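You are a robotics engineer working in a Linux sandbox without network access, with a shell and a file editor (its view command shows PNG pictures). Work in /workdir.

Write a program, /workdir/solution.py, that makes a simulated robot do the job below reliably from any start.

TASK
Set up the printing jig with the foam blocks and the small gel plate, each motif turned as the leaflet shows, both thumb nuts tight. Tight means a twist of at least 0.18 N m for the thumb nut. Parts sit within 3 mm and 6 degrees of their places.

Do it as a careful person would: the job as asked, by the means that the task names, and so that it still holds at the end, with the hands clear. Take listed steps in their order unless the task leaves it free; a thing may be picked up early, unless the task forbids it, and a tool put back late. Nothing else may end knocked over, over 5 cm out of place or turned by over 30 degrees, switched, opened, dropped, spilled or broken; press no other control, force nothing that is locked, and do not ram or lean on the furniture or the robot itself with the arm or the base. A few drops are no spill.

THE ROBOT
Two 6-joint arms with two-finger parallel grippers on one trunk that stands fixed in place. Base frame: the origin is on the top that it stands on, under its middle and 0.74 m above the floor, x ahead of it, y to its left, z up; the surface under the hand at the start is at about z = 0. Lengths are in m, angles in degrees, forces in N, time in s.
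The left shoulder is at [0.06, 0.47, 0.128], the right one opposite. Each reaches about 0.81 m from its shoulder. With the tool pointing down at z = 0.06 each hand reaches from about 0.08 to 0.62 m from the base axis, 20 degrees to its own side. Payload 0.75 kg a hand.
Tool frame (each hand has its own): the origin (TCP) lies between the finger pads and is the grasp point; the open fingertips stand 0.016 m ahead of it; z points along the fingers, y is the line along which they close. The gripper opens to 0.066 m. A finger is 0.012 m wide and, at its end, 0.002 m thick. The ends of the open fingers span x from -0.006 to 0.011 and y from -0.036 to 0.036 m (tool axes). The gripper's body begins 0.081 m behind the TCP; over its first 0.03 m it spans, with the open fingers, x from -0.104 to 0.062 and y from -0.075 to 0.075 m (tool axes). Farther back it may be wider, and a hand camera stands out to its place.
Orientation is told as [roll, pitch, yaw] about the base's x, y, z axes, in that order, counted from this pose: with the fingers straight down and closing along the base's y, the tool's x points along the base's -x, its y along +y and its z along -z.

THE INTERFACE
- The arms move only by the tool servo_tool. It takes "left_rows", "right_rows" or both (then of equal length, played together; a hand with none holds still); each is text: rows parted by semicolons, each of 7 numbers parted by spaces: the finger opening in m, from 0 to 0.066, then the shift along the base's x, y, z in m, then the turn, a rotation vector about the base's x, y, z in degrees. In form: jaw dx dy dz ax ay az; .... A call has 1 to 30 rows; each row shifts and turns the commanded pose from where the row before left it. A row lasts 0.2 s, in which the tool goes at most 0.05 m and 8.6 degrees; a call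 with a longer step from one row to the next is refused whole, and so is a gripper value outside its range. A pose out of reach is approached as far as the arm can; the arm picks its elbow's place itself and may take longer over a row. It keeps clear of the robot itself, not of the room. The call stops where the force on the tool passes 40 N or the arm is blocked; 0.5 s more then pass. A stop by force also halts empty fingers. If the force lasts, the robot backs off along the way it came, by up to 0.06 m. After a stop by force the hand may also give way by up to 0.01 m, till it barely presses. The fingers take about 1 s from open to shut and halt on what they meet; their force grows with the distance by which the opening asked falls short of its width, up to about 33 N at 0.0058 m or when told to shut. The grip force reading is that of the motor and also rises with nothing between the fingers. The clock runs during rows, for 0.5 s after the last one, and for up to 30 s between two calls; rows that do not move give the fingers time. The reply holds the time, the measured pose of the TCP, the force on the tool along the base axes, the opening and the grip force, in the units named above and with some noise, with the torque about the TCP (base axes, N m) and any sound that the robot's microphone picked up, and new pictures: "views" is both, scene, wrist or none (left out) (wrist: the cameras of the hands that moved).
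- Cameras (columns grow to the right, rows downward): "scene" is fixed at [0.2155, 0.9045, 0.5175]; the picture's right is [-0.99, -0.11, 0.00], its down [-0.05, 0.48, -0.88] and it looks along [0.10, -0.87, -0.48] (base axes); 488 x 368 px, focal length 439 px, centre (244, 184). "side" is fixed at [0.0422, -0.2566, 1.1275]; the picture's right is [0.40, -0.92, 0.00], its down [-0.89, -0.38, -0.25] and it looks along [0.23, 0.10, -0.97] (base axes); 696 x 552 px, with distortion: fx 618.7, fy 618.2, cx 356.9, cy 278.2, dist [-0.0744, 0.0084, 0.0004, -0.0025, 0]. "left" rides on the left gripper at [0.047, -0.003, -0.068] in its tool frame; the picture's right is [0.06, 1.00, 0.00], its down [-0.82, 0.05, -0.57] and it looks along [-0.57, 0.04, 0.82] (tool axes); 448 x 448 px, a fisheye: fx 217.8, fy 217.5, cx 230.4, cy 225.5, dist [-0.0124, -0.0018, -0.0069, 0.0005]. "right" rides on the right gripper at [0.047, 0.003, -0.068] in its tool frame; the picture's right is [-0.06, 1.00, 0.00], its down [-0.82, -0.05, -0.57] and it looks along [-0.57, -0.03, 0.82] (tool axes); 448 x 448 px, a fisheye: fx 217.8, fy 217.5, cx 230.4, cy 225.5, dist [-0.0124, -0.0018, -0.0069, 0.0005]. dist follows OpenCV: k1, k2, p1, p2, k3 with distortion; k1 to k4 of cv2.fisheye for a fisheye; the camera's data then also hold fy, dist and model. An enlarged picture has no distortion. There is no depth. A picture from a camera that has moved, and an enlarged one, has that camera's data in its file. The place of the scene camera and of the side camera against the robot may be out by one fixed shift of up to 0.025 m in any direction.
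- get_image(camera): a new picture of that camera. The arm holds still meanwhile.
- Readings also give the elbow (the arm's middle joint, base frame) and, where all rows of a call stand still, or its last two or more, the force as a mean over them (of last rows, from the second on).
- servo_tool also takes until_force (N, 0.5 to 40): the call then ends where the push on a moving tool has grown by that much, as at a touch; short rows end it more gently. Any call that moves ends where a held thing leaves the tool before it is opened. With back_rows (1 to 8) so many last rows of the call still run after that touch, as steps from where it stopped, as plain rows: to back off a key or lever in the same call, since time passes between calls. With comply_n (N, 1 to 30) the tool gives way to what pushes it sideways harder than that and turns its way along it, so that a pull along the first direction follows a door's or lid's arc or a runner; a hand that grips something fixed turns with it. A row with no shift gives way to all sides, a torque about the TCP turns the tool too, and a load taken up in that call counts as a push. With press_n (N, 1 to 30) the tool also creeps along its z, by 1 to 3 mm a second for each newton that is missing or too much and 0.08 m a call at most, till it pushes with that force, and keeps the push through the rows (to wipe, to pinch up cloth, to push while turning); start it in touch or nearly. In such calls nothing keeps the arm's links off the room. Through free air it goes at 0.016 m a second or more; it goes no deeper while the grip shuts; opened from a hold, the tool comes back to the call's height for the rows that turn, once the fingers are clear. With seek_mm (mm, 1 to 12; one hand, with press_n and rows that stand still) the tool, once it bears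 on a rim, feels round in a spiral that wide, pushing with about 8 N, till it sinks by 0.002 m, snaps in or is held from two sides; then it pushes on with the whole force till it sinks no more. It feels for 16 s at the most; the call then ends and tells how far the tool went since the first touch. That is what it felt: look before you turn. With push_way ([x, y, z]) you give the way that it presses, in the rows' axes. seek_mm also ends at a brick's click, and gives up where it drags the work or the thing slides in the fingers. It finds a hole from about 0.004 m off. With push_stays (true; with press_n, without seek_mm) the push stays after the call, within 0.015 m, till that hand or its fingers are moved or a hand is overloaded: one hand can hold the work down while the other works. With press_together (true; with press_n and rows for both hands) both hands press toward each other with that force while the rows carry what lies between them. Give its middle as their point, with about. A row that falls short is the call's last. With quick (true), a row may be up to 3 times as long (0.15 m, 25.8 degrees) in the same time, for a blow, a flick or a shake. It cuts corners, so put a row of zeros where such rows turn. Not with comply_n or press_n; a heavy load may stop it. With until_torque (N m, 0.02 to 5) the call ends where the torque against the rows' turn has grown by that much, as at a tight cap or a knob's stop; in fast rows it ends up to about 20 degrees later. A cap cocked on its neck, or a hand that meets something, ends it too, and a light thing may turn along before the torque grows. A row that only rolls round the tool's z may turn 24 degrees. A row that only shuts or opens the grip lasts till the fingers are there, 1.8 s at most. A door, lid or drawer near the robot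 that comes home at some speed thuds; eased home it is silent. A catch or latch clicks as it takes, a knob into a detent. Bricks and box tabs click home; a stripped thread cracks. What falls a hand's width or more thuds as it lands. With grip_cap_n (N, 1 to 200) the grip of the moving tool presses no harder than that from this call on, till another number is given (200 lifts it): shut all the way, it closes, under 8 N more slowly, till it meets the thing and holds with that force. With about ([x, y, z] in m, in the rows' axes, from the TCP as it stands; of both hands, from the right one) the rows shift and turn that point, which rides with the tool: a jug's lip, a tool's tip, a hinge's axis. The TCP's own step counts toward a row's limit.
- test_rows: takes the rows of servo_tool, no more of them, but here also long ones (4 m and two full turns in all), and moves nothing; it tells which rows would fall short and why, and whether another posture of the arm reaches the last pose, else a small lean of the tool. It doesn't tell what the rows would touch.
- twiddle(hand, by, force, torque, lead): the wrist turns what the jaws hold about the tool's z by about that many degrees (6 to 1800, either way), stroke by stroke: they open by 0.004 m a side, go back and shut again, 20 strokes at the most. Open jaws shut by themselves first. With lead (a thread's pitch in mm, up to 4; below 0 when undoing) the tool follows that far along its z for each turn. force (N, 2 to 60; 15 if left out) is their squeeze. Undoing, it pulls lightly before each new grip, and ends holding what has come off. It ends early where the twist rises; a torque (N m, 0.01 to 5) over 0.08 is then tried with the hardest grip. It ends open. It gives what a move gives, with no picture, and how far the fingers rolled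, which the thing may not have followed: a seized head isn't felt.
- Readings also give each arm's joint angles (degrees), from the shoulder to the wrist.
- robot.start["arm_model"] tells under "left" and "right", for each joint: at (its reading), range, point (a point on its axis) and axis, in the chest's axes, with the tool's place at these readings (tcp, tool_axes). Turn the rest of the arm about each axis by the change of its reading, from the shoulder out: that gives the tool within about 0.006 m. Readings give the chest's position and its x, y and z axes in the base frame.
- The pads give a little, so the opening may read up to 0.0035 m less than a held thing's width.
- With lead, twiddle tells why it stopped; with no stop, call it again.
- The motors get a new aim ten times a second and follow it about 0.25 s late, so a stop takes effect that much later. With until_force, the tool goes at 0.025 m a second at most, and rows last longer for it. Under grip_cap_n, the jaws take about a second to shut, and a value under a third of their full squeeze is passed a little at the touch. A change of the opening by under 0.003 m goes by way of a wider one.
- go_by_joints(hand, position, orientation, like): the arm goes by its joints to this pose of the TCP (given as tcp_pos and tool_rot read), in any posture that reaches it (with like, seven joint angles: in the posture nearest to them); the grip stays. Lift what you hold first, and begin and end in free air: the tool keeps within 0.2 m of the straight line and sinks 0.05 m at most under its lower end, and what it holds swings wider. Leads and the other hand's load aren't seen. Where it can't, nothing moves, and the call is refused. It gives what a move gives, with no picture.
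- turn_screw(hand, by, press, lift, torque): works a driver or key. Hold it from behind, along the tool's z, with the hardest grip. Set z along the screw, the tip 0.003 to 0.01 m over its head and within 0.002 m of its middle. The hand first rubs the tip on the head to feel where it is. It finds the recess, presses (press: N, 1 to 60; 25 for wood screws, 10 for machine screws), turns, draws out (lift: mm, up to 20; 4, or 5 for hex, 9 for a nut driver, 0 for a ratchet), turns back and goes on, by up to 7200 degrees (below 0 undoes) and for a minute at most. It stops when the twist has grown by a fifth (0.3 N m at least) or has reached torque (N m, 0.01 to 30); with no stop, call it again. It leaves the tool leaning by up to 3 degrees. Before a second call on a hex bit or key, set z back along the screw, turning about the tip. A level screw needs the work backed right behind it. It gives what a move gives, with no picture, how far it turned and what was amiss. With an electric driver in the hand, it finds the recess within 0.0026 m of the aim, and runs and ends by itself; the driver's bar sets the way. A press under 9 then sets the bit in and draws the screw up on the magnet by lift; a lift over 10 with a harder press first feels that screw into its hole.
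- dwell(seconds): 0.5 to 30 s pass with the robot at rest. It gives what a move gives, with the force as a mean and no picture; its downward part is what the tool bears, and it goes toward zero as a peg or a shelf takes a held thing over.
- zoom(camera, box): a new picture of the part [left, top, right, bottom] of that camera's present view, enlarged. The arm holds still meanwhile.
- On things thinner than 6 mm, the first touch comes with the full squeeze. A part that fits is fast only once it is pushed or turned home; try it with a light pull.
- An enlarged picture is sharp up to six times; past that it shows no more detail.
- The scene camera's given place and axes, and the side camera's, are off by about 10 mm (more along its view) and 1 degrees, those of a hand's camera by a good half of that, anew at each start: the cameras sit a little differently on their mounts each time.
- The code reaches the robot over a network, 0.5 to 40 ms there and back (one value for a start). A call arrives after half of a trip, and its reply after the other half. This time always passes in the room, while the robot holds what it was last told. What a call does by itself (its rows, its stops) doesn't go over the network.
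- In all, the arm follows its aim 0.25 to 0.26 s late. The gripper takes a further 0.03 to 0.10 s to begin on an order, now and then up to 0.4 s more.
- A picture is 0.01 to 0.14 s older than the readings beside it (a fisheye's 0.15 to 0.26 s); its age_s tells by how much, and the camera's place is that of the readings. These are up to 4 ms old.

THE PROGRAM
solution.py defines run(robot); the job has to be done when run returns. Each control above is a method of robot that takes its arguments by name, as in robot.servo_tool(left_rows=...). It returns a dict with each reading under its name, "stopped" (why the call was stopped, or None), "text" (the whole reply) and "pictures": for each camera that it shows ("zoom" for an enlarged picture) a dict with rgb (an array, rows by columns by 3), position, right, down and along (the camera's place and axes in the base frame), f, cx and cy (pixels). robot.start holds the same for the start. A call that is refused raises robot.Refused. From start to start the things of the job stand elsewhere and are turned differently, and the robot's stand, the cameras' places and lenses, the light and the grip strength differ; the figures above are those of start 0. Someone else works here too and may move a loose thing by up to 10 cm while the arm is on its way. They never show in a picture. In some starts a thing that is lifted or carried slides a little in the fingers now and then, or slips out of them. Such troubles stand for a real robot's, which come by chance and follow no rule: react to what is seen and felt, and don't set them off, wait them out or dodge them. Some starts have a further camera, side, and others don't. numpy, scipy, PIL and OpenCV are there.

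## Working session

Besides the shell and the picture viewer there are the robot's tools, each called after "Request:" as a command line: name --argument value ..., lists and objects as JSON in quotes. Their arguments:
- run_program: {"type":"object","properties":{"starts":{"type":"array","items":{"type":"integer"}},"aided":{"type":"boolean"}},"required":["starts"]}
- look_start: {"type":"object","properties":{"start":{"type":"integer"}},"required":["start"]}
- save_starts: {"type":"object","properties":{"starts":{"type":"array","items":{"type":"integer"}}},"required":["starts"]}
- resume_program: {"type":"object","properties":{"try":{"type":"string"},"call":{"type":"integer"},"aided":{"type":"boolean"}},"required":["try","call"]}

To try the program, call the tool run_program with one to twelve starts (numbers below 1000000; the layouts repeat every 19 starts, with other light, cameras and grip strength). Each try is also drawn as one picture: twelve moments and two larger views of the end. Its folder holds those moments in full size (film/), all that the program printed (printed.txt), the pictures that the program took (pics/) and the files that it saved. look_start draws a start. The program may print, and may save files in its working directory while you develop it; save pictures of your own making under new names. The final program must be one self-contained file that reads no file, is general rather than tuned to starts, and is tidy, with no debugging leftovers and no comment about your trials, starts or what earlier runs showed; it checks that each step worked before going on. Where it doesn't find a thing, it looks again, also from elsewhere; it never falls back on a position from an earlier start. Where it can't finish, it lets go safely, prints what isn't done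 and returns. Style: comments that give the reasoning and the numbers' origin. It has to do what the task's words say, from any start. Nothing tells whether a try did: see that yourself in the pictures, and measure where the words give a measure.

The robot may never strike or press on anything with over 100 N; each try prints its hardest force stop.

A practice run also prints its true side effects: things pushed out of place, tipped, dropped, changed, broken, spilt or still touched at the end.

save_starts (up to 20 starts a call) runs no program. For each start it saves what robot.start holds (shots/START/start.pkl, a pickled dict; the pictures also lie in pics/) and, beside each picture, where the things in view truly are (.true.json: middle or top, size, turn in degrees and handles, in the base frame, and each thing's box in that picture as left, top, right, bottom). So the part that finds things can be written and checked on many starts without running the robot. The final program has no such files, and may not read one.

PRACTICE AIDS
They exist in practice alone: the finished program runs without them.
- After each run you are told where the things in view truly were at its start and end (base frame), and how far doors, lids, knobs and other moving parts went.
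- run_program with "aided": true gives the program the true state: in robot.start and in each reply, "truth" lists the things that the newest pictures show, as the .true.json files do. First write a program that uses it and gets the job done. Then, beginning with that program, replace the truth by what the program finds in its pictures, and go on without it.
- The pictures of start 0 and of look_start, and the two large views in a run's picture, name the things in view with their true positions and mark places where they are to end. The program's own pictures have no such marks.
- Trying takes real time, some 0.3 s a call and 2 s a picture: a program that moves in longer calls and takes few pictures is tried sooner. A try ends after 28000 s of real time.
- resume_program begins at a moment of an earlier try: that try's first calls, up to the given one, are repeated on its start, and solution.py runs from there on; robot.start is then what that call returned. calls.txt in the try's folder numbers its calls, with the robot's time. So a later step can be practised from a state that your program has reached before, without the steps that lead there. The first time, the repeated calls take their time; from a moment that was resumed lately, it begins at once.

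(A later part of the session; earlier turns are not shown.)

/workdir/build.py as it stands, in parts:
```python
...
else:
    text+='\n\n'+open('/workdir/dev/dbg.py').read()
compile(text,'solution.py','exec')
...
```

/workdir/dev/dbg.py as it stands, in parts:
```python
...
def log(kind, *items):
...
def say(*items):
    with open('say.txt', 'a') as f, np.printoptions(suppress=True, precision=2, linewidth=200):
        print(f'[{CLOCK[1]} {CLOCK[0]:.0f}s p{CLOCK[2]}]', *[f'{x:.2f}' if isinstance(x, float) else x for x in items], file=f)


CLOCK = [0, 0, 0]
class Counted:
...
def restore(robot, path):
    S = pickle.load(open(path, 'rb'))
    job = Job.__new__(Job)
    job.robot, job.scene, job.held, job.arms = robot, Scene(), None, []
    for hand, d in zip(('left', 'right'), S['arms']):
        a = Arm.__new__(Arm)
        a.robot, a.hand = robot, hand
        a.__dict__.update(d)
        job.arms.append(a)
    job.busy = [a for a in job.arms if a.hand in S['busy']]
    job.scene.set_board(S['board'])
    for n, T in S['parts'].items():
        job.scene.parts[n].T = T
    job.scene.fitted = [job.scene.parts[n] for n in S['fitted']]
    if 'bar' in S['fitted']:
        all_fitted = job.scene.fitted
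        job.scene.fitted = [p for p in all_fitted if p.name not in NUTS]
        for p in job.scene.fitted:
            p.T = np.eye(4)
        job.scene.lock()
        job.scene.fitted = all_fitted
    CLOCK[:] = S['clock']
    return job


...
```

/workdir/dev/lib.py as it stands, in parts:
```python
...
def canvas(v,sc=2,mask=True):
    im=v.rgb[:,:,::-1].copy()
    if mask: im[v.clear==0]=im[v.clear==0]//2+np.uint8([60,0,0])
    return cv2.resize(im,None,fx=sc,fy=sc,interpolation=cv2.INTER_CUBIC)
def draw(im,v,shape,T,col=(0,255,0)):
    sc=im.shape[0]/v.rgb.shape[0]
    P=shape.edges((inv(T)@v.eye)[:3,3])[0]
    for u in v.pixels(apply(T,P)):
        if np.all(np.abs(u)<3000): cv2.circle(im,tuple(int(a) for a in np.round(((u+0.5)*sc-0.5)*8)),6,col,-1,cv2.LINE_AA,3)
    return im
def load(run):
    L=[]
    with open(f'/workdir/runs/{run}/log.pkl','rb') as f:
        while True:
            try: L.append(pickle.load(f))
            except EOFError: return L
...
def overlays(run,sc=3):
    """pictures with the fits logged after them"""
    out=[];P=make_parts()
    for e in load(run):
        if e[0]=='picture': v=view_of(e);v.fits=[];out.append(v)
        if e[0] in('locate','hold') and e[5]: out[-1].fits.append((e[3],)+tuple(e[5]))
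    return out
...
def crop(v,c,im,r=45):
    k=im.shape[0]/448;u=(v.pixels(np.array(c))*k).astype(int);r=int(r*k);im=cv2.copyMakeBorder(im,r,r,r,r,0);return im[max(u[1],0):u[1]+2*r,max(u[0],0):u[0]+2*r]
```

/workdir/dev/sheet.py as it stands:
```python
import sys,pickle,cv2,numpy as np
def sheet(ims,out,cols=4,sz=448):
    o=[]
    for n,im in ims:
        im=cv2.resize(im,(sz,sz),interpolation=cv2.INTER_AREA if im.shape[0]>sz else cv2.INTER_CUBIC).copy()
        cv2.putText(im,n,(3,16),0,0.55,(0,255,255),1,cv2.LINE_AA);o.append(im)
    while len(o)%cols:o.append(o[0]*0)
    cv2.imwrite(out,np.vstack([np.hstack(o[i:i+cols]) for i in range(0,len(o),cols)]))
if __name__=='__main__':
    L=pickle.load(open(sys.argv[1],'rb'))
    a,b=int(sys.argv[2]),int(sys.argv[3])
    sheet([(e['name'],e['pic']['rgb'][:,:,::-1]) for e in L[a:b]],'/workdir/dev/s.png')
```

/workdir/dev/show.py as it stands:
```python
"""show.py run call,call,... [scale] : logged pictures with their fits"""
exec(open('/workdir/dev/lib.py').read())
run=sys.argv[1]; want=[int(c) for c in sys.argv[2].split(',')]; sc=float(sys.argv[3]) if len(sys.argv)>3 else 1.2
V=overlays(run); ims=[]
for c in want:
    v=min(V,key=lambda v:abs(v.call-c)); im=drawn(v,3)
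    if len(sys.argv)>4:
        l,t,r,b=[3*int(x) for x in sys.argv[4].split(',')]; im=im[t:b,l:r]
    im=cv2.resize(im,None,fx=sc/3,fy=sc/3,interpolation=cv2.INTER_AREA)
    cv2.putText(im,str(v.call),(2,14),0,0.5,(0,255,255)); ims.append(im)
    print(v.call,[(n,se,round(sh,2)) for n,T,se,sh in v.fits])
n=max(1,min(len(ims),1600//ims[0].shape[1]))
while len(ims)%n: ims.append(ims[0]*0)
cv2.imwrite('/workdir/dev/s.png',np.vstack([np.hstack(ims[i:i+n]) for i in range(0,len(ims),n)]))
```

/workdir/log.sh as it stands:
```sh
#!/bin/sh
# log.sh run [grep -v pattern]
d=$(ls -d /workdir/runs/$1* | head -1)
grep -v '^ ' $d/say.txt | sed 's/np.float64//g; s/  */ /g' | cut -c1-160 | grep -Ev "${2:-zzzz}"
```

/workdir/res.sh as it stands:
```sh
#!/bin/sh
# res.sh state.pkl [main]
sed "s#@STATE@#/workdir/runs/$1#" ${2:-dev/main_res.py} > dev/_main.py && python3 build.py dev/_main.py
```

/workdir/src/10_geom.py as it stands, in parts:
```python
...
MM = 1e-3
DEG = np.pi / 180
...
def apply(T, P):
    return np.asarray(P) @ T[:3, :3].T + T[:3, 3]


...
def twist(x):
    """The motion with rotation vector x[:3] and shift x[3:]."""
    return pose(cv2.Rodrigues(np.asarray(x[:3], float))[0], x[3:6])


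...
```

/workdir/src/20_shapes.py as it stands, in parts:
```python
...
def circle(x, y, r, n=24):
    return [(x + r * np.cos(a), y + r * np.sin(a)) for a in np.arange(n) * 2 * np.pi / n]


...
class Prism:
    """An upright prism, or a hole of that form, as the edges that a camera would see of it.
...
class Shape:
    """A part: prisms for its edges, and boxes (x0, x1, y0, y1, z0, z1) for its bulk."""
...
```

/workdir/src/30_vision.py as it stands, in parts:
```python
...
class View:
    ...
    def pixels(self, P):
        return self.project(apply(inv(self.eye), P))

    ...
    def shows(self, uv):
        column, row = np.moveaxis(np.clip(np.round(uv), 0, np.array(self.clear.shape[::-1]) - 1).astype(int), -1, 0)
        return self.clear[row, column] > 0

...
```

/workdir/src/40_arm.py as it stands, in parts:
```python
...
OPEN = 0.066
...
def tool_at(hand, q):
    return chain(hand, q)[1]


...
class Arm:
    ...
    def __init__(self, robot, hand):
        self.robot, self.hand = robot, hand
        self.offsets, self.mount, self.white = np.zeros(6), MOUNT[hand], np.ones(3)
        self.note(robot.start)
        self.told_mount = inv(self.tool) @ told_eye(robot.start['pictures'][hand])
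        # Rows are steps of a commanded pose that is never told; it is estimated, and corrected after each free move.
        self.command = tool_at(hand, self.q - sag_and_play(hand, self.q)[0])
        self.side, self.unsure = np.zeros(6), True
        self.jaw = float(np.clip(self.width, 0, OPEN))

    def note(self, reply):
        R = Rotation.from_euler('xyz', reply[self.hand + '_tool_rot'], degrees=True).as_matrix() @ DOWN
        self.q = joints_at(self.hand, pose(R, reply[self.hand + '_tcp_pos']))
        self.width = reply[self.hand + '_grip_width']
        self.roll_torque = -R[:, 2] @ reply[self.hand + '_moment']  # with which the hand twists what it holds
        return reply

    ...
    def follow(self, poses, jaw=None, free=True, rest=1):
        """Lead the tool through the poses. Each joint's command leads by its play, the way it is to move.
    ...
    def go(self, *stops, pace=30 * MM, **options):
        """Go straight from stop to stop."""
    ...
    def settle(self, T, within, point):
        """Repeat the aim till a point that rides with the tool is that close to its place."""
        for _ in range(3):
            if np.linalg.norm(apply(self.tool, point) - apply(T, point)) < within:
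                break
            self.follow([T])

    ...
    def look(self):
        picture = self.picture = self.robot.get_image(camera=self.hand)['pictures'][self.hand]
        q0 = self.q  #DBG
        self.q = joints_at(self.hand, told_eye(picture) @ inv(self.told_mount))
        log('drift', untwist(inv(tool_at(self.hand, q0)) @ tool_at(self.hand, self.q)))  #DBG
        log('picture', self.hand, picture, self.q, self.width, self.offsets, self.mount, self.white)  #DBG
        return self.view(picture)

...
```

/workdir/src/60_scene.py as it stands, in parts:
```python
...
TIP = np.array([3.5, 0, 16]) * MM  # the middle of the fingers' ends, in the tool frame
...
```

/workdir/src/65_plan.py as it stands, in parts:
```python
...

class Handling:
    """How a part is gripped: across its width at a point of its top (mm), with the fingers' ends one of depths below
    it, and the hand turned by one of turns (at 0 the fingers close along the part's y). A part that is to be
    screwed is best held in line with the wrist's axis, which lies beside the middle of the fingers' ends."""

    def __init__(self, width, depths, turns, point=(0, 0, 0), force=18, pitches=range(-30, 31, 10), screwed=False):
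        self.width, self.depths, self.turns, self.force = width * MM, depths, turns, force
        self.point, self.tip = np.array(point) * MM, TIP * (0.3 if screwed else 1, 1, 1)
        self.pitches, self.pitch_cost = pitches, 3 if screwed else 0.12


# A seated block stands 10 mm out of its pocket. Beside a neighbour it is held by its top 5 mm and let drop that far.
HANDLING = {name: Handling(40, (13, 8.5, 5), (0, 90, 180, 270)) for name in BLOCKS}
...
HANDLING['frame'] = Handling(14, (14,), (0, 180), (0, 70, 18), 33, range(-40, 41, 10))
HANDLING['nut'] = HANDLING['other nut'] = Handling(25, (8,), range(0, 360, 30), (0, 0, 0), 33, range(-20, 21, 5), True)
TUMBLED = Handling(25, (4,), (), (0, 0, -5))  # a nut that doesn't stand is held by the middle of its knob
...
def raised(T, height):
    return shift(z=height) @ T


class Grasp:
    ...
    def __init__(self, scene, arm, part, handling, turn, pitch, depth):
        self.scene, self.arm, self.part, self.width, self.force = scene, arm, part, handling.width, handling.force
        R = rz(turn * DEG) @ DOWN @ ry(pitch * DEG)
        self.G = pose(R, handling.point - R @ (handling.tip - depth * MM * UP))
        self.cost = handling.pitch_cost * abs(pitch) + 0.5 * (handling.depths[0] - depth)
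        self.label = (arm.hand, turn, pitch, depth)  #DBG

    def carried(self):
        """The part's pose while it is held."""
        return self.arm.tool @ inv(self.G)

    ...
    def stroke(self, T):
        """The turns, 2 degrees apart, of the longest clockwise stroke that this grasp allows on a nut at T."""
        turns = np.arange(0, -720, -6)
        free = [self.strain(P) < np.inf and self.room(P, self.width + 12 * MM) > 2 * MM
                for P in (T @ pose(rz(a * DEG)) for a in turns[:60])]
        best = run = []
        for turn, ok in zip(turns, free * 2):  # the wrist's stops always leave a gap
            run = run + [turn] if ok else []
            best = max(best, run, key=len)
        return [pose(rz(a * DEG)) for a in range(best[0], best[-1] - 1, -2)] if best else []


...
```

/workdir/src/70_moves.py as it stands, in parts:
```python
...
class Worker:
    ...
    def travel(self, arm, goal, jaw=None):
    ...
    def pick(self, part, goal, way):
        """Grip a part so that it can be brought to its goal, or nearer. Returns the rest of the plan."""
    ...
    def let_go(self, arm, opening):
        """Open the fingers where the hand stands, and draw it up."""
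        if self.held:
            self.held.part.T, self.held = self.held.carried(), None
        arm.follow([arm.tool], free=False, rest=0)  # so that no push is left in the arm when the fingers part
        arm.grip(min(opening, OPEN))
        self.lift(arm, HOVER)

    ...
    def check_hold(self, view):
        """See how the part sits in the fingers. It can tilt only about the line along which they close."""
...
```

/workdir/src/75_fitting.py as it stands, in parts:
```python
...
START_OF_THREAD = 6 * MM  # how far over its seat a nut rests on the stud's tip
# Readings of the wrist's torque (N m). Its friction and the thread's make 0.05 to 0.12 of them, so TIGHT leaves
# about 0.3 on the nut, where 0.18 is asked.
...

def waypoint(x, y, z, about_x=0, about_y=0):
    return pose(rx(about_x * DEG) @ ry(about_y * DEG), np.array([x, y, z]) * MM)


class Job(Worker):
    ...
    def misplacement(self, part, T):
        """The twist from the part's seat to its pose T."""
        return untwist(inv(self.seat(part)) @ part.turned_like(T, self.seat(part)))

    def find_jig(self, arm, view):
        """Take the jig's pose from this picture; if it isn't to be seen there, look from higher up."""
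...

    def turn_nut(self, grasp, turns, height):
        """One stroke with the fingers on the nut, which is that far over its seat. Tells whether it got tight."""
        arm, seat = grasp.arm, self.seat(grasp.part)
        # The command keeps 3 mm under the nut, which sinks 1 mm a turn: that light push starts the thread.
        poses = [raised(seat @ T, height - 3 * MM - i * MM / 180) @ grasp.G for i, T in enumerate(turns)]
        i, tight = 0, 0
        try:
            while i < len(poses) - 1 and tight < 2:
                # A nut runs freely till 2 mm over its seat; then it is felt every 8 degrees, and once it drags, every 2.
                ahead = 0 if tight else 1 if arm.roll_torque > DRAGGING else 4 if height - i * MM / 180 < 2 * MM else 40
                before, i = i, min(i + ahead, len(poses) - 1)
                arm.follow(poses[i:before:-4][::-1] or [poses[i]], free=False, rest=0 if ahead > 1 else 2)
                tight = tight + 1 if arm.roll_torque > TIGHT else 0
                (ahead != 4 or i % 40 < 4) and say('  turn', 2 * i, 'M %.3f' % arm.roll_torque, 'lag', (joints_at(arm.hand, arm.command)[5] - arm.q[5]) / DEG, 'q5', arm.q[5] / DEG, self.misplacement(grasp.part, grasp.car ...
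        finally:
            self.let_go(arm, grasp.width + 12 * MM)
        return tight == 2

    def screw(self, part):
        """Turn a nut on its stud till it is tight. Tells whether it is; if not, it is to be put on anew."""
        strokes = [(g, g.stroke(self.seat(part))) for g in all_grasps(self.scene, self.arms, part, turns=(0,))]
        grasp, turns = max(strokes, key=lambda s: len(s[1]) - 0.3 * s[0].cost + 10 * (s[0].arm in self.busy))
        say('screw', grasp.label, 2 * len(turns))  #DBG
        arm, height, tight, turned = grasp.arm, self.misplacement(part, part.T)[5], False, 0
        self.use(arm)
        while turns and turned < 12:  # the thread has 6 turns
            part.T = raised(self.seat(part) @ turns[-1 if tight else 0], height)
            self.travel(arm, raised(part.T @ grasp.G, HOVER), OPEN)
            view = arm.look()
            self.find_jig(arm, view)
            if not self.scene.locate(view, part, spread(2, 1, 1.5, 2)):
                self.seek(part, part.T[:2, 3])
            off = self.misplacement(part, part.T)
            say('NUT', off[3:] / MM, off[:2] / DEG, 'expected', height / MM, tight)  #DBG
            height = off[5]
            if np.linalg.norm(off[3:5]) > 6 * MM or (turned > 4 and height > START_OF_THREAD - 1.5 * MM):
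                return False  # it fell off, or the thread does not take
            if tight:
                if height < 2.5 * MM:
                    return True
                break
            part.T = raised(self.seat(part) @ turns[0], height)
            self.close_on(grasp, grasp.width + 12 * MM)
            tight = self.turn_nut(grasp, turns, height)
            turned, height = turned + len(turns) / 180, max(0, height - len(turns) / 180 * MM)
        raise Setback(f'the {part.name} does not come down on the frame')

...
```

View /workdir/runs/025_start1/film.png

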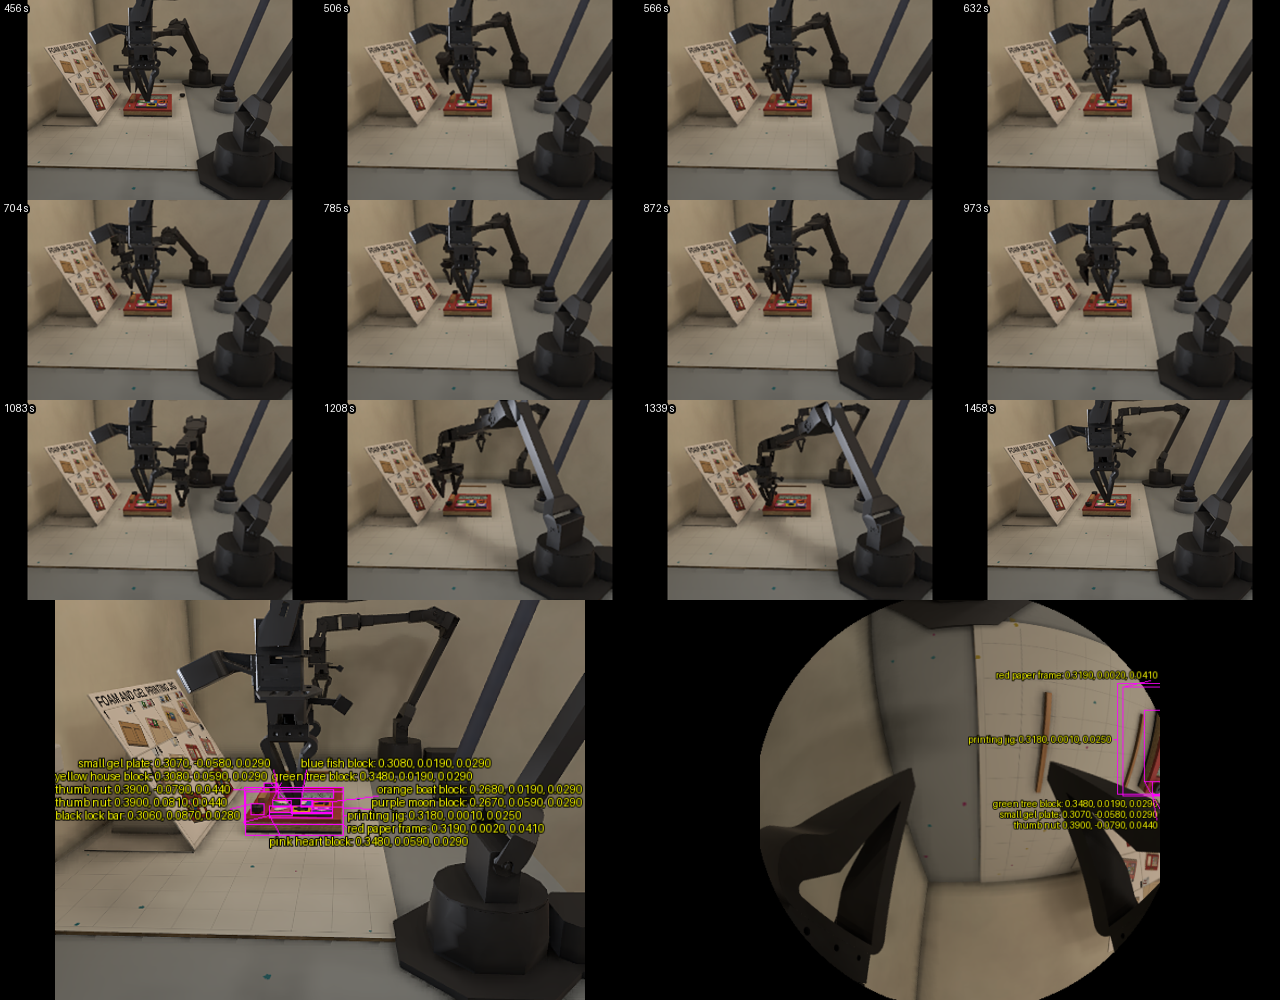

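```bash
cd /workdir && ./log.sh 025 'doubt|turn (80|160|240|320) ' | cut -c1-110 | awk -F'[][ ]' '$2>544' | head -70
```

```text
[545 1024s p80] turn 234 M 0.280 lag 0.68 q5 68.72 [-0.23 -1.63 -0.18] 23.70
[546 1025s p80] turn 236 M 0.464 lag 0.97 q5 70.43 [-0.36 -1.82 -0.18] 23.90
[547 1026s p80] turn 236 M 0.303 lag 0.78 q5 70.63 [-0.26 -1.82 -0.18] 23.90
[548 1027s p80] turn 238 M 0.421 lag 1.06 q5 72.34 [-0.39 -2.01 -0.18] 24.00
[549 1028s p80] turn 238 M 0.305 lag 0.92 q5 72.48 [-0.49 -2.03 -0.19] 24.00
[551 1030s p80] turn 242 M 0.392 lag 1.38 q5 76.02 [-0.78 -2.4 -0.31] 24.00
[552 1032s p80] turn 242 M 0.290 lag 1.18 q5 76.22 [-0.78 -2.39 -0.31] 24.00
[553 1033s p80] turn 244 M 0.357 lag 1.26 q5 78.14 [-1.12 -2.58 -0.42] 24.10
[554 1034s p80] turn 246 M 0.358 lag 1.00 q5 80.40 [-1.36 -2.88 -0.44] 24.10
[555 1035s p80] turn 248 M 0.329 lag 1.29 q5 82.10 [-1.59 -3.07 -0.44] 24.40
[556 1036s p80] turn 250 M 0.128 lag 0.64 q5 84.75 [-1.84 -3.26 -0.37] 24.10
[558 1038s p80] turn 260 M 0.256 lag 0.93 q5 94.47 [-4.03 -4.31 -0.31] 23.30
[559 1039s p80] turn 262 M 0.254 lag 0.86 q5 96.54 [-4.26 -4.56 -0.71] 23.20
[560 1040s p80] turn 264 M 0.287 lag 1.07 q5 98.33 [-4.59 -4.65 -0.62] 23.10
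[561 1041s p80] turn 266 M 0.280 lag 0.78 q5 100.61 [-5.22 -4.59 -0.42] 23.10
[562 1042s p80] turn 268 M 0.281 lag 0.93 q5 102.47 [-5.54 -4.65 -0.42] 23.10
[563 1044s p80] turn 270 M 0.233 lag 0.82 q5 104.57 [-5.69 -4.92 -0.54] 23.20
[564 1045s p80] turn 272 M 0.349 lag 1.12 q5 106.27 [-6.13 -4.89 -0.56] 22.50
[565 1046s p80] turn 274 M 0.464 lag 1.45 q5 107.95 [-6.46 -4.87 -0.57] 22.40
[566 1047s p80] turn 274 M 0.301 lag 1.14 q5 108.26 [-6.47 -4.87 -0.57] 22.40
[567 1048s p80] turn 276 M 0.502 lag 1.36 q5 110.04 [-6.57 -4.78 -0.54] 22.40
[568 1049s p80] turn 276 M 0.322 lag 1.05 q5 110.36 [-6.68 -4.77 -0.54] 22.40
[569 1050s p80] turn 278 M 0.597 lag 1.40 q5 112.00 [-6.8 -4.56 -0.55] 22.40
[570 1052s p80] turn 278 M 0.393 lag 0.99 q5 112.41 [-6.81 -4.54 -0.55] 22.40
[575 1058s p81] NUT [ 0.15 -0.46 -0.01] [ 0.17 -0.25] expected 0.02 True
[575 1058s p81] plan relay other nut ('right', 0, 0, 8) 0.00 [180. 40. 22.]
[577 1071s p82] seen other nut [0.11 0.8 0.01] [ 1.64 0.05 -5.52] tilt 0.00 z 15.41 0.04
[580 1076s p82] grip [ 0.14 -1.15 0.25] width 24.00
[582 1083s p83] hold other nut 29 0.67 [-0.11 0.6 -0.03] [ 0.67 0.44 -1.5 ] tip in part [-3.3 -0.43 -6.76] w 2
[586 1088s p83] plan other nut ('left', 0, 0, 8) 0.00
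[589 1098s p84] seen other nut [0. 0. 0.] [ 0.57 -1.56 0.63] tilt 0.00 z 22.63 0.04
[593 1105s p84] grip [0.41 0.05 0.43] width 24.00
[595 1110s p85] hold other nut 30 0.66 [ 0.02 1.01 -0. ] [-0.19 -0.62 -0.23] tip in part [-2.53 0.61 -8.25] w 
[596 1112s p85] at [ 0. 0. 11.] -> [-1.8 0.23 10.08] [-0.35 0.22 0.23] drop 0.00
[597 1113s p85] at [0. 0. 1.] -> [-1.55 0.17 5.17] [-0.25 0.27 0.14] drop 0.00
[598 1117s p85] on stud [-1.13 0.26 5.06]
[603 1128s p85] turn 330 M 0.138 lag 0.60 q5 164.29 [-1.32 0.46 3.72] 23.50
[606 1131s p85] screw ('left', 0, 0, 8) 332
[609 1144s p86] NUT [-1.22 -0.95 3.33] [ 1.18 -2.68] expected 5.06 False
[613 1151s p86] grip [0.57 0.31 0.41] width 23.50
[618 1162s p86] turn 330 M 0.062 lag 0.51 q5 164.18 [-0.03 0.71 1.1 ] 23.40
[624 1178s p87] NUT [-0.92 -0.89 2.86] [ 0.36 -0.61] expected 2.41 False
[629 1186s p87] grip [-0.47 0. 0.14] width 23.70
[641 1213s p88] NUT [-0.96 -0.8 2. ] [ 0.2 -0.92] expected 1.94 False
[647 1222s p88] grip [ 0.17 0.56 -1.09] width 23.60
[686 1264s p89] NUT [-0.93 -0.82 0.7 ] [ 0.21 -0.22] expected 1.08 False
[690 1272s p89] grip [-0.05 0.14 0.6 ] width 23.50
[738 1319s p90] NUT [-1.02 -0.78 -0.1 ] [ 0.59 -0.49] expected 0.00 False
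[744 1328s p90] grip [ 0. 0.26 -1.53] width 23.50
[792 1375s p91] NUT [-0.58 -0.66 -0.22] [ 0.7 -0.71] expected 0.00 False
[795 1381s p91] grip [-0.22 0.18 -0.43] width 23.60
[823 1403s p91] turn 218 M 0.202 lag 0.66 q5 52.51 [-2.45 -0.18 -1.31] 23.40
[824 1404s p91] turn 220 M 0.233 lag 0.65 q5 54.51 [-2.44 -0.15 -1.4 ] 23.40
[825 1405s p91] turn 222 M 0.263 lag 0.59 q5 56.57 [-2.33 -0.1 -1.41] 23.40
[826 1406s p91] turn 224 M 0.283 lag 0.79 q5 58.37 [-2.22 -0.07 -1.4 ] 23.40
[827 1407s p91] turn 226 M 0.265 lag 0.75 q5 60.41 [-1.79 0.06 -1.69] 23.40
[828 1408s p91] turn 228 M 0.261 lag 0.88 q5 62.28 [-1.77 0.11 -1.8 ] 23.40
[829 1409s p91] turn 230 M 0.324 lag 0.88 q5 64.27 [-1.66 0.14 -1.79] 23.50
[830 1410s p91] turn 232 M 0.380 lag 1.11 q5 66.04 [-1.55 0.18 -1.79] 23.50
[831 1412s p91] turn 234 M 0.280 lag 1.06 q5 68.09 [-1.51 0.21 -1.79] 23.50
[832 1413s p91] turn 236 M 0.412 lag 0.96 q5 70.19 [-1.5 0.24 -1.89] 23.50
[833 1414s p91] turn 236 M 0.309 lag 0.82 q5 70.32 [-1.51 0.25 -1.9 ] 23.50
[834 1415s p91] turn 238 M 0.389 lag 0.94 q5 72.21 [-1.4 0.27 -1.89] 23.90
[837 1418s p91] turn 242 M 0.383 lag 1.08 q5 76.06 [-1.45 0.42 -1.89] 24.00
[838 1420s p91] turn 244 M 0.476 lag 1.07 q5 78.07 [-1.63 0.76 -1.9 ] 23.70
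[839 1421s p91] turn 244 M 0.332 lag 0.71 q5 78.43 [-1.61 0.76 -1.89] 23.70
[840 1422s p91] turn 246 M 0.378 lag 0.88 q5 80.27 [-1.9 1.08 -1.8 ] 23.80
[841 1423s p91] turn 248 M 0.408 lag 1.14 q5 82.01 [-2.09 1.32 -1.81] 23.80
[842 1424s p91] turn 248 M 0.290 lag 0.79 q5 82.36 [-2.06 1.33 -1.91] 23.80
[843 1425s p91] turn 250 M 0.348 lag 0.99 q5 84.16 [-2.14 1.57 -1.81] 24.30
```

```bash
cd /workdir && python3 dev/show.py 025 252,329,409,449 2.2 110,120,350,380
```

```text
Traceback (most recent call last):
  File "/workdir/dev/show.py", line 4, in <module>
    V=overlays(run); ims=[]
  File "<string>", line 38, in overlays
  File "<string>", line 23, in load
FileNotFoundError: [Errno 2] No such file or directory: '/workdir/runs/025/log.pkl'
```

```bash
cd /workdir && python3 - <<'E'
def sub(f,a,b,n=1):
    s=open(f).read(); assert s.count(a)>=1,(f,a); open(f,'w').write(s.replace(a,b,n))
f='src/65_plan.py'
s=open(f).read()
a=s.index('class Handling:');b=s.index('# A seated block')
s=s[:a]+'''class Handling:
    """How a part is gripped: across its width at a point of its top (mm), with the fingers' ends one of depths below
    it, the hand turned by one of turns (at 0 the fingers close along the part's y) and pitched by one of pitches."""

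    def __init__(self, width, depths, turns, point=(0, 0, 0), force=18, pitches=range(-30, 31, 10), pitch_cost=0.12):
        self.width, self.depths, self.turns, self.point = width * MM, depths, turns, np.array(point) * MM
        self.force, self.pitches, self.pitch_cost = force, pitches, pitch_cost


'''+s[b:]
s=s.replace("HANDLING['nut'] = HANDLING['other nut'] = Handling(25, (8,), range(0, 360, 30), (0, 0, 0), 33, range(-20, 21, 5), True)",
"# A pitched hand swings the wrist round as it turns a nut, and so allows only short strokes.\nHANDLING['nut'] = HANDLING['other nut'] = Handling(25, (8,), range(0, 360, 30), (0, 0, 0), 33, range(-20, 21, 5), 3)")
s=s.replace("(handling.tip - depth","(TIP - depth")
s=s.replace("turns, 2 degrees apart","turns, 4 degrees apart").replace("best[-1] - 1, -2)","best[-1] - 1, -4)")
open(f,'w').write(s)
f='src/75_fitting.py'
s=open(f).read()
a=s.index('    def turn_nut(');b=s.index('    def screw(')
s=s[:a]+'''    def turn_nut(self, grasp, turns, height):
        """One stroke with the fingers on the nut, which is that far over its seat. Tells whether it got tight."""
        arm, seat = grasp.arm, self.seat(grasp.part)
        # The command keeps 3 mm under the nut, which sinks 1 mm a turn: that light push starts the thread.
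        poses = [raised(seat @ T, height - 3 * MM - i * MM / 90) @ grasp.G for i, T in enumerate(turns)]
        i, twists = 0, [0, 0]
        try:
            while i < len(poses) - 1:
                # The twist is read every 24 degrees, and every 4 once the nut drags.
                before, i = i, min(i + (1 if twists[-1] > DRAGGING else 6), len(poses) - 1)
                arm.follow(poses[i:before:-2][::-1], free=False, rest=0)
                arm.roll_torques.append(arm.roll_torque)
                twists.append(arm.roll_torque - np.median(arm.roll_torques))  # most readings are of friction alone
                (twists[-1] > DRAGGING or i % 42 == 0) and say('  turn', 4 * i, 'M %.3f net %.3f' % (arm.roll_torque, twists[-1]), 'q5', arm.q[5] / DEG, self.misplacement(grasp.part, grasp.carried())[3:] / MM, arm.width / MM)  #DBG
                # The second test is for a weak grip, which slips round the nut before it gives the full twist.
                if np.mean(twists[-2:]) > TIGHT or np.median(([0] * 9 + twists)[-9:]) > 0.8 * TIGHT:
                    return True
            return False
        finally:
            self.let_go(arm, grasp.width + 12 * MM)

'''+s[b:]
s=s.replace("turned + len(turns) / 180, max(0, height - len(turns) / 180 * MM)","turned + len(turns) / 90, max(0, height - len(turns) / 90 * MM)")
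s=s.replace("len(s[1]) - 0.3 * s[0].cost + 10 * (s[0].arm in self.busy)","len(s[1]) - 0.15 * s[0].cost + 5 * (s[0].arm in self.busy)").replace("2 * len(turns))  #DBG","4 * len(turns))  #DBG")
a=s.index('# Readings of the wrist');b=s.index('def waypoint')
s=s[:a]+'''# Twists on a nut (N m). Seated, it takes 0.0065 more for each degree. TIGHT is the 0.18 asked for, with a margin
# for the reading's noise of 0.04; the fingers begin to slip at about 0.3.
DRAGGING, TIGHT = 0.07, 0.26


'''+s[b:]
open(f,'w').write(s)
sub('src/40_arm.py',"        self.jaw = float(np.clip(self.width, 0, OPEN))\n","        self.jaw = float(np.clip(self.width, 0, OPEN))\n        self.roll_torques = [0.09] * 3  # readings while turning nuts, begun with the wrist's usual friction\n")
sub('dev/dbg.py',"a.robot, a.hand = robot, hand","a.robot, a.hand, a.roll_torques = robot, hand, [0.09] * 3")
sub('dev/lib.py',"open(f'/workdir/runs/{run}/log.pkl','rb')","open(sorted(glob.glob(f'/workdir/runs/{run}'+('' if 'start' in run else '*')))[0]+'/log.pkl','rb')")
E
cat > dev/main_seek.py <<'E'


def run(robot):
    job = restore(Counted(robot), '@STATE@')
    try:
        part = job.scene.parts['nut']
        job.pick(part, job.seat(part), [waypoint(0, 0, 11)])
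        grasp, arm = job.held, job.held.arm
        turn = grasp.stroke(raised(job.seat(part), START_OF_THREAD))[0]
        job.travel(arm, job.seat(part) @ waypoint(0, 0, 18) @ turn @ grasp.G)
        view = arm.look()
        job.check_hold(view)
        job.find_jig(arm, view)
        seat = job.seat(part)

        def at(x, y, z):
            return seat @ waypoint(x, y, z) @ turn @ grasp.G

        def where():
            return np.round(job.misplacement(part, grasp.carried())[3:] / MM, 1)
        for k, (x, y) in enumerate(((0, 0), (-2, 1), (3, 1), (0, -3.5), (-2, 1), (3, 1), (0, -3.5))):
            arm.go(at(x, y, 11), pace=4 * MM)
            arm.settle(at(x, y, 11), 0.5 * MM, TIP)
            w0 = where()
            if k < 4:
                arm.go(at(x, y, 2), pace=3 * MM, free=False)
                say('trial', x, y, w0, where())
                for r in (2, 4, 6, 8):
                    o = []
                    for q in range(4):
                        arm.follow([at(x + r * np.cos(a), y + r * np.sin(a), 2) for a in (q * 90 + np.array([0, 30, 60])) * DEG], free=False, rest=0)
                        o.append(where())
                    say('  r', r, *o)
                arm.follow([at(x, y, 2)], free=False)
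                say('  end', where())
                arm.follow([raised(arm.tool, 6 * MM)], free=False)
            else:
                t = CLOCK[0]
                reply = arm.note(job.robot.servo_tool(right_rows='0 0 0 0 0 0 0; 0 0 0 0 0 0 0', press_n=4, seek_mm=4))
                say('seek', x, y, w0, where(), CLOCK[0] - t, reply['stopped'], reply['text'][:330].replace('\n', ' | '))
                arm.command, arm.side = tool_at(arm.hand, arm.q), np.zeros(6)
                arm.follow([raised(arm.tool, 8 * MM)], free=False)
                say('  up', where())
                arm.unsure = True
                arm.follow([at(x, y, 14)])
        job.check_hold(arm.look())
    except Exception:
        say(traceback.format_exc())
E
./res.sh 019_start1/state_frame_242.pkl dev/main_seek.py; python3 dev/show.py 025 252,329,409,449 2.2 110,120,350,380
```

```text
1745 lines
252 [('nut', 29, np.float64(0.7)), ('jig', 716, np.float64(0.75))]
329 [('nut', 29, np.float64(0.7)), ('jig', 754, np.float64(0.73))]
409 [('jig', 945, np.float64(0.74)), ('nut', 44, np.float64(0.79))]
449 [('jig', 923, np.float64(0.73)), ('nut', 44, np.float64(0.79))]
```

Request:
resume_program --try "019_start1" --call 242

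```text
start 1: the program ran to its end; ended at 621 s after 118 calls; force stops 0; side effects: pj nut0 is still touched; picture: runs/026_start1/film.png
truly, at the start (base frame, m): printing jig middle [0.314, 0.002, 0.025], turned -90.0 degrees; pink heart block middle [0.232, 0.377, 0.017], turned 7.0 degrees; green tree block middle [0.436, 0.361, 0.017], turned -131.0 degrees; yellow house block middle [0.397, 0.277, 0.017], turned -166.0 degrees; blue fish block middle [0.161, 0.12, 0.017], turned -59.0 degrees; purple moon block middle [0.391, 0.198, 0.017], turned -91.0 degrees; orange boat block middle [0.304, 0.16, 0.017], turned 177.0 degrees; black lock bar middle [0.157, 0.273, 0.016], turned 50.0 degrees; small gel plate middle [0.266, 0.508, 0.015], turned -161.0 degrees; red paper frame middle [0.289, -0.318, 0.025], turned 171.0 degrees; thumb nut middle [0.173, -0.162, 0.014], turned 127.0 degrees; thumb nut middle [0.285, -0.506, 0.008], turned 9.0 degrees; white work board middle [0.423, 0.002, 0.007], turned -90.0 degrees; leaflet middle [0.572, 0.002, 0.139], turned -90.0 degrees
truly, at the end (base frame, m): printing jig middle [0.315, 0.002, 0.025], turned -90.0 degrees; pink heart block middle [0.344, 0.06, 0.029], turned -90.0 degrees; green tree block middle [0.344, 0.02, 0.029], turned -90.0 degrees; yellow house block middle [0.304, 0.06, 0.029], turned -90.0 degrees; blue fish block middle [0.305, 0.02, 0.029], turned -90.0 degrees; purple moon block middle [0.263, 0.059, 0.029], turned -90.0 degrees; orange boat block middle [0.265, 0.02, 0.029], turned -90.0 degrees; black lock bar middle [0.302, 0.088, 0.028], turned -90.0 degrees; small gel plate middle [0.304, -0.057, 0.029], turned -90.0 degrees; red paper frame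 middle [0.315, 0.003, 0.041], turned -90.0 degrees; thumb nut middle [0.388, -0.071, 0.071], turned 1.0 degrees; thumb nut middle [0.285, -0.506, 0.008], turned 9.0 degrees; white work board middle [0.423, 0.002, 0.007], turned -90.0 degrees; leaflet middle [0.572, 0.002, 0.139], turned -90.0 degrees; folded teal t-shirt middle [0.242, 0.736, 0.03], turned -89.0 degrees; folded teal t-shirt middle [0.248, 0.742, 0.01], turned -91.0 degrees
```

View /workdir/dev/s.png

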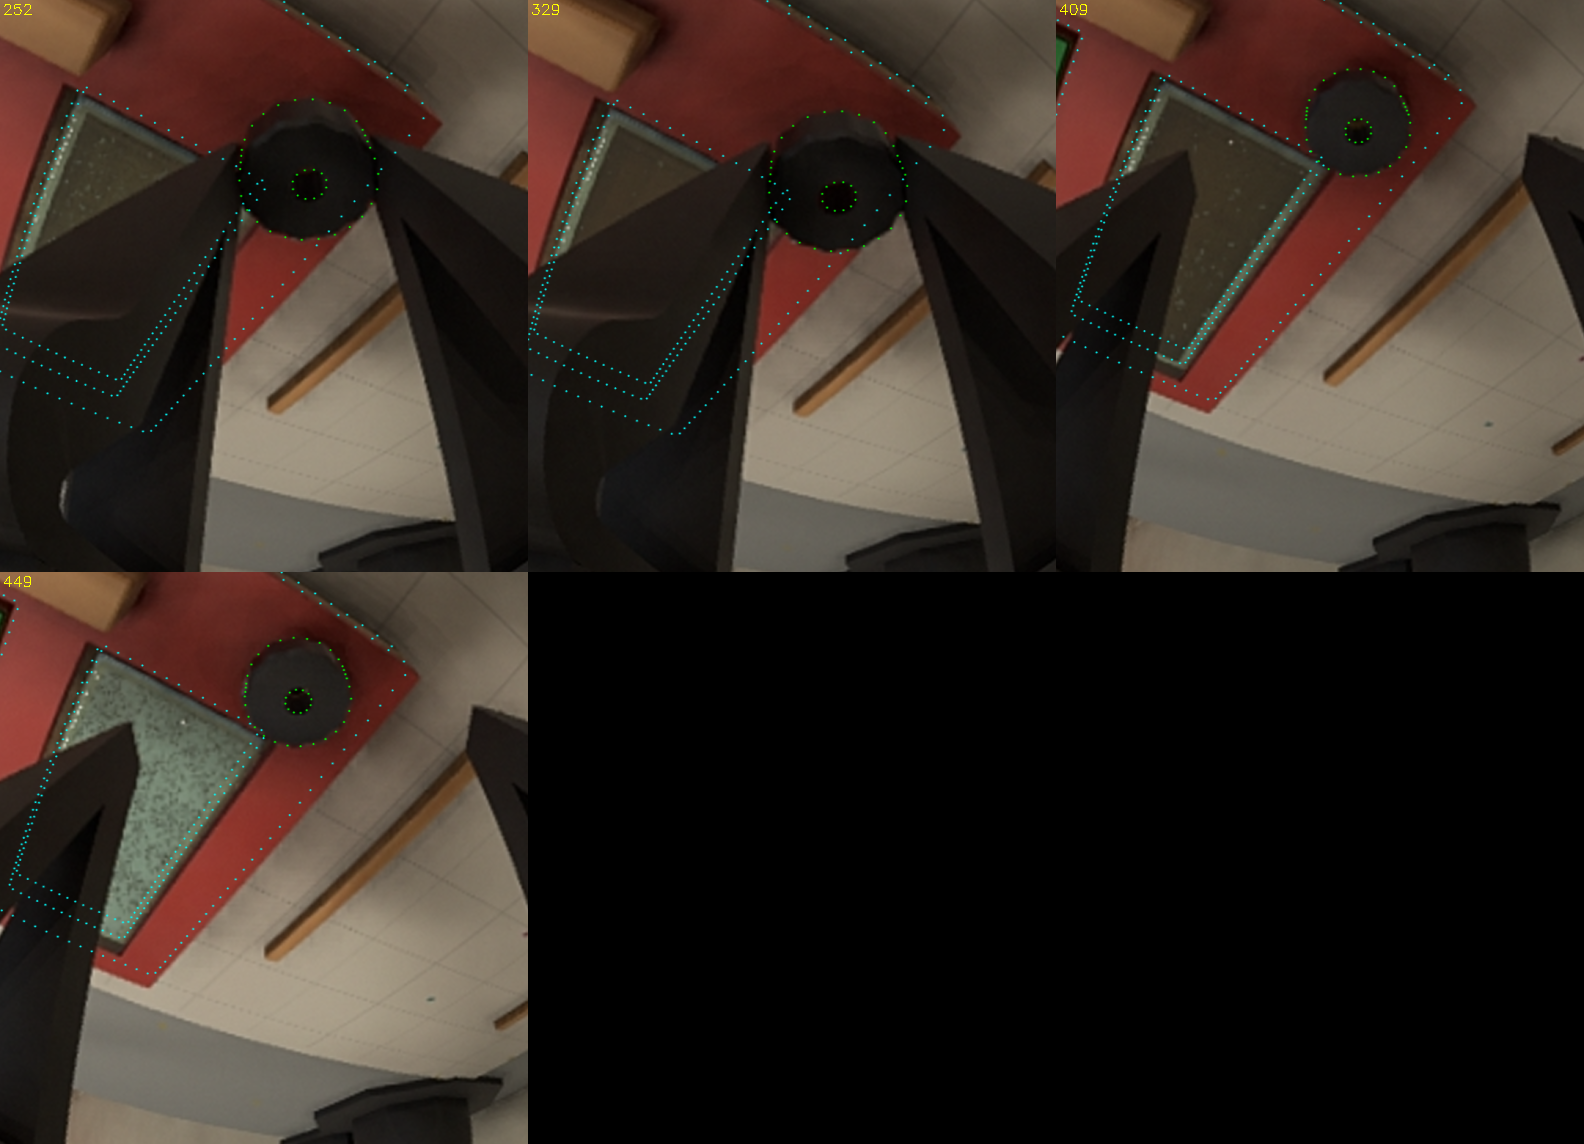

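```bash
cd /workdir && ./log.sh 026 'doubt' | cut -c1-130; grep -A1 seek runs/026_start1/say.txt | cut -c1-520 | head -8
```

```text
[242 456s p52] plan nut ('right', 0, 0, 8) 0.00
[244 461s p53] seen nut [-0.09 0.63 0. ] [ 0.22 0.52 -1.07] tilt 0.00 z 21.70 0.04
[247 466s p53] grip [ 0.2 -0.78 0.11] width 24.50
[250 475s p54] hold nut 31 0.65 [-0.04 -0.1 -0.01] [ 0.16 0.72 -1.05] tip in part [-0.41 -0.72 -7.05] w 24.50
[255 481s p54] trial 0 0 [-0.1 0.7 11.1] [-0.9 1.2 7.2]
[259 486s p54] r 2 [-1. 1.5 7.3] [-2. 2.2 7.1] [-2. 1.4 7.4] [-0.7 0. 7.2]
[263 490s p54] r 4 [-0.7 0.1 6.9] [-2.9 1.9 7.2] [-2.6 0.2 7.4] [ 0.4 -2.1 7.5]
[267 495s p54] r 6 [-0.7 0.6 7. ] [-3.8 3.5 7. ] [-6.2 -6.6 3.3] [ -1.8 -10.3 3. ]
[271 499s p54] r 8 [-5.2 -7.5 2.6] [-8. 1.9 1.8] [-5.9 -7. 2.7] [ 0.3 -11.4 3. ]
[272 500s p54] end [-5.1 -7.7 2.4]
[278 507s p54] trial -2 1 [-2.4 0.1 11.1] [-3. 1.5 6.4]
[282 511s p54] r 2 [-3.1 1.8 6.4] [-3.4 2.4 6.5] [-3.4 2.4 6.7] [-3.1 2.1 6.6]
[286 516s p54] r 4 [-2.8 1.9 6.5] [-4.5 4.1 6.1] [-3.3 2.4 6.4] [-0.2 -0. 6.5]
[290 520s p54] r 6 [0.4 1.2 5.3] [-4.2 6.4 5. ] [-4.4 4.8 4.7] [-1. -0.2 7.1]
[294 525s p54] r 8 [-1.2 0.8 4.4] [-7.1 5.8 0.6] [-5. -3.7 3.6] [-3.9 -7.6 5.1]
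[295 526s p54] end [-4.5 -3.7 3.4]
[298 530s p54] trial 3 1 [ 3.3 0.8 10.9] [2.8 3.1 5.9]
[302 534s p54] r 2 [3.6 3.7 4. ] [3.5 3.8 4. ] [3.5 3.7 4.2] [4. 3.8 4.4]
[306 539s p54] r 4 [7.3 4.1 2.9] [4.9 5.3 3.6] [3.7 4.1 4. ] [8. 3.4 3.8]
[310 543s p54] r 6 [7.5 4.3 3.2] [2.8 6.9 3.8] [1.9 3.3 4.4] [9.2 2.9 4.3]
[314 548s p54] r 8 [7.8 5. 2.9] [-0.1 9.7 2.2] [0.6 3.1 4.5] [ 7.9 -1.7 7. ]
[315 549s p54] end [ 6.3 -0.8 6.7]
[320 554s p54] trial 0 -3.50 [ 0.1 -3.1 11.2] [-0.8 -2.8 6.9]
[324 559s p54] r 2 [-0.9 -2.5 7. ] [-1.6 -1.8 7.2] [-1.7 -2. 7.5] [-0.3 -3.6 7.5]
[328 563s p54] r 4 [-0.2 -3.4 7.1] [-1.5 -2.3 7. ] [-1.8 -2.8 7.4] [ 0.5 -5.4 6.9]
[332 568s p54] r 6 [ 0.7 -5.2 6.7] [-2.2 -2.5 6.9] [-4.9 -8.4 5.5] [ 0.3 -12.9 2.2]
[336 572s p54] r 8 [-3.7 -9.1 1.2] [-6.2 -2.4 2.5] [-3.8 -9.8 2.1] [ 2.6 -13.6 2.3]
[337 573s p54] end [ -2.1 -11.3 0.9]
[343 592s p54] seek -2 1 [-1.3 1. 10.7] [-9.2 5.8 -1.6] 12.80 stopped in row 2 (right hand): it sank and bears again, or is held f
[344 592s p54] up [-12.6 8.7 16.1]
[350 606s p54] seek 3 1 [ 2.5 1.9 10.6] [-2.7 6.1 1.4] 7.80 stopped in row 2 (right hand): it sank and bears again, or is held fro
[351 607s p54] up [-5.1 7.9 19.3]
[357 619s p54] seek 0 -3.50 [ 0. -3.8 12.4] [-7.7 0.6 1.1] 6.90 stopped in row 2 (right hand): it sank and bears again, or is held
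[358 620s p54] up [-10.6 2.9 20.2]
[360 621s p55] hold nut 29 0.67 [-0.02 0.79 0.03] [ 0.27 -0.37 1.34] tip in part [-0.56 -0.35 -8.4 ] w 23.30
[343 592s p54] seek -2 1 [-1.3  1.  10.7] [-9.2  5.8 -1.6] 12.80 stopped in row 2 (right hand): it sank and bears again, or is held from two sides; the commanded pose is now the measured one clock: 591.6 | left_tcp_pos: [0.28, 0.4737, 0.2044] | left_tool_rot: [1.8, -1.0, 1.5] | left_ft_force: [0.3, -0.1, -0.5] | left_mean force: [-0.01, 0.04, -0.01] | left_moment: [0.01, 0.01, -0.02] | left_grip_width: 0.0655 | left_gripper_force: 0.1 | left_joint angles: [0.7, -26.9, 0.0, 120.4, -1.8, 85.6, 2.2] | left_elbow: [-0.
[344 592s p54]   up [-12.6   8.7  16.1]
[350 606s p54] seek 3 1 [ 2.5  1.9 10.6] [-2.7  6.1  1.4] 7.80 stopped in row 2 (right hand): it sank and bears again, or is held from two sides; the commanded pose is now the measured one clock: 606.0 | left_tcp_pos: [0.28, 0.4737, 0.2044] | left_tool_rot: [1.8, -1.0, 1.5] | left_ft_force: [0.5, -0.8, -0.5] | left_mean force: [-0.03, -0.02, 0.08] | left_moment: [-0.04, 0.03, -0.03] | left_grip_width: 0.0655 | left_gripper_force: 0.0 | left_joint angles: [0.7, -26.9, 0.0, 120.4, -1.8, 85.6, 2.2] | left_elbow: [-0.0
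[351 607s p54]   up [-5.1  7.9 19.3]
[357 619s p54] seek 0 -3.50 [ 0.  -3.8 12.4] [-7.7  0.6  1.1] 6.90 stopped in row 2 (right hand): it sank and bears again, or is held from two sides; the commanded pose is now the measured one clock: 618.9 | left_tcp_pos: [0.28, 0.4737, 0.2044] | left_tool_rot: [1.8, -1.0, 1.5] | left_ft_force: [-0.5, 0.2, -0.4] | left_mean force: [0.05, 0.09, -0.01] | left_moment: [-0.03, 0.02, 0.01] | left_grip_width: 0.0655 | left_gripper_force: 0.0 | left_joint angles: [0.7, -26.9, 0.0, 120.4, -1.8, 85.6, 2.2] | left_elbow: [-0
[358 620s p54]   up [-10.6   2.9  20.2]
```

```bash
cd /workdir && cat > /tmp/st.py <<'E'
exec(open('/workdir/dev/lib.py').read())
V=overlays('025');ims=[]
for v in V:
    if v.call in (266,303,343,268,305,307,345,575,609):
        j=[f for f in v.fits if f[0]=='jig']
        if j: J=j[0][1]
        for x in (80,-80):
            c=apply(J,(x*MM,.072,.012))
            if v.shows(v.pixels(c)) and np.linalg.norm(c-v.eye[:3,3])<.17:
                im=canvas(v,8,False)
                S=Shape([Prism(circle(x,72,3,12),8,16,2,uprights=True)],[(x-3,x+3,69,75,8,16)])
                a=crop(v,c,im,18).copy();draw(im,v,S,J);ims+=[(str(v.call),a),('',crop(v,c,im,18))]
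sheet(ims[:16],'dev/s.png',8,190)
E
python3 /tmp/st.py
```

```text
(no output)
```

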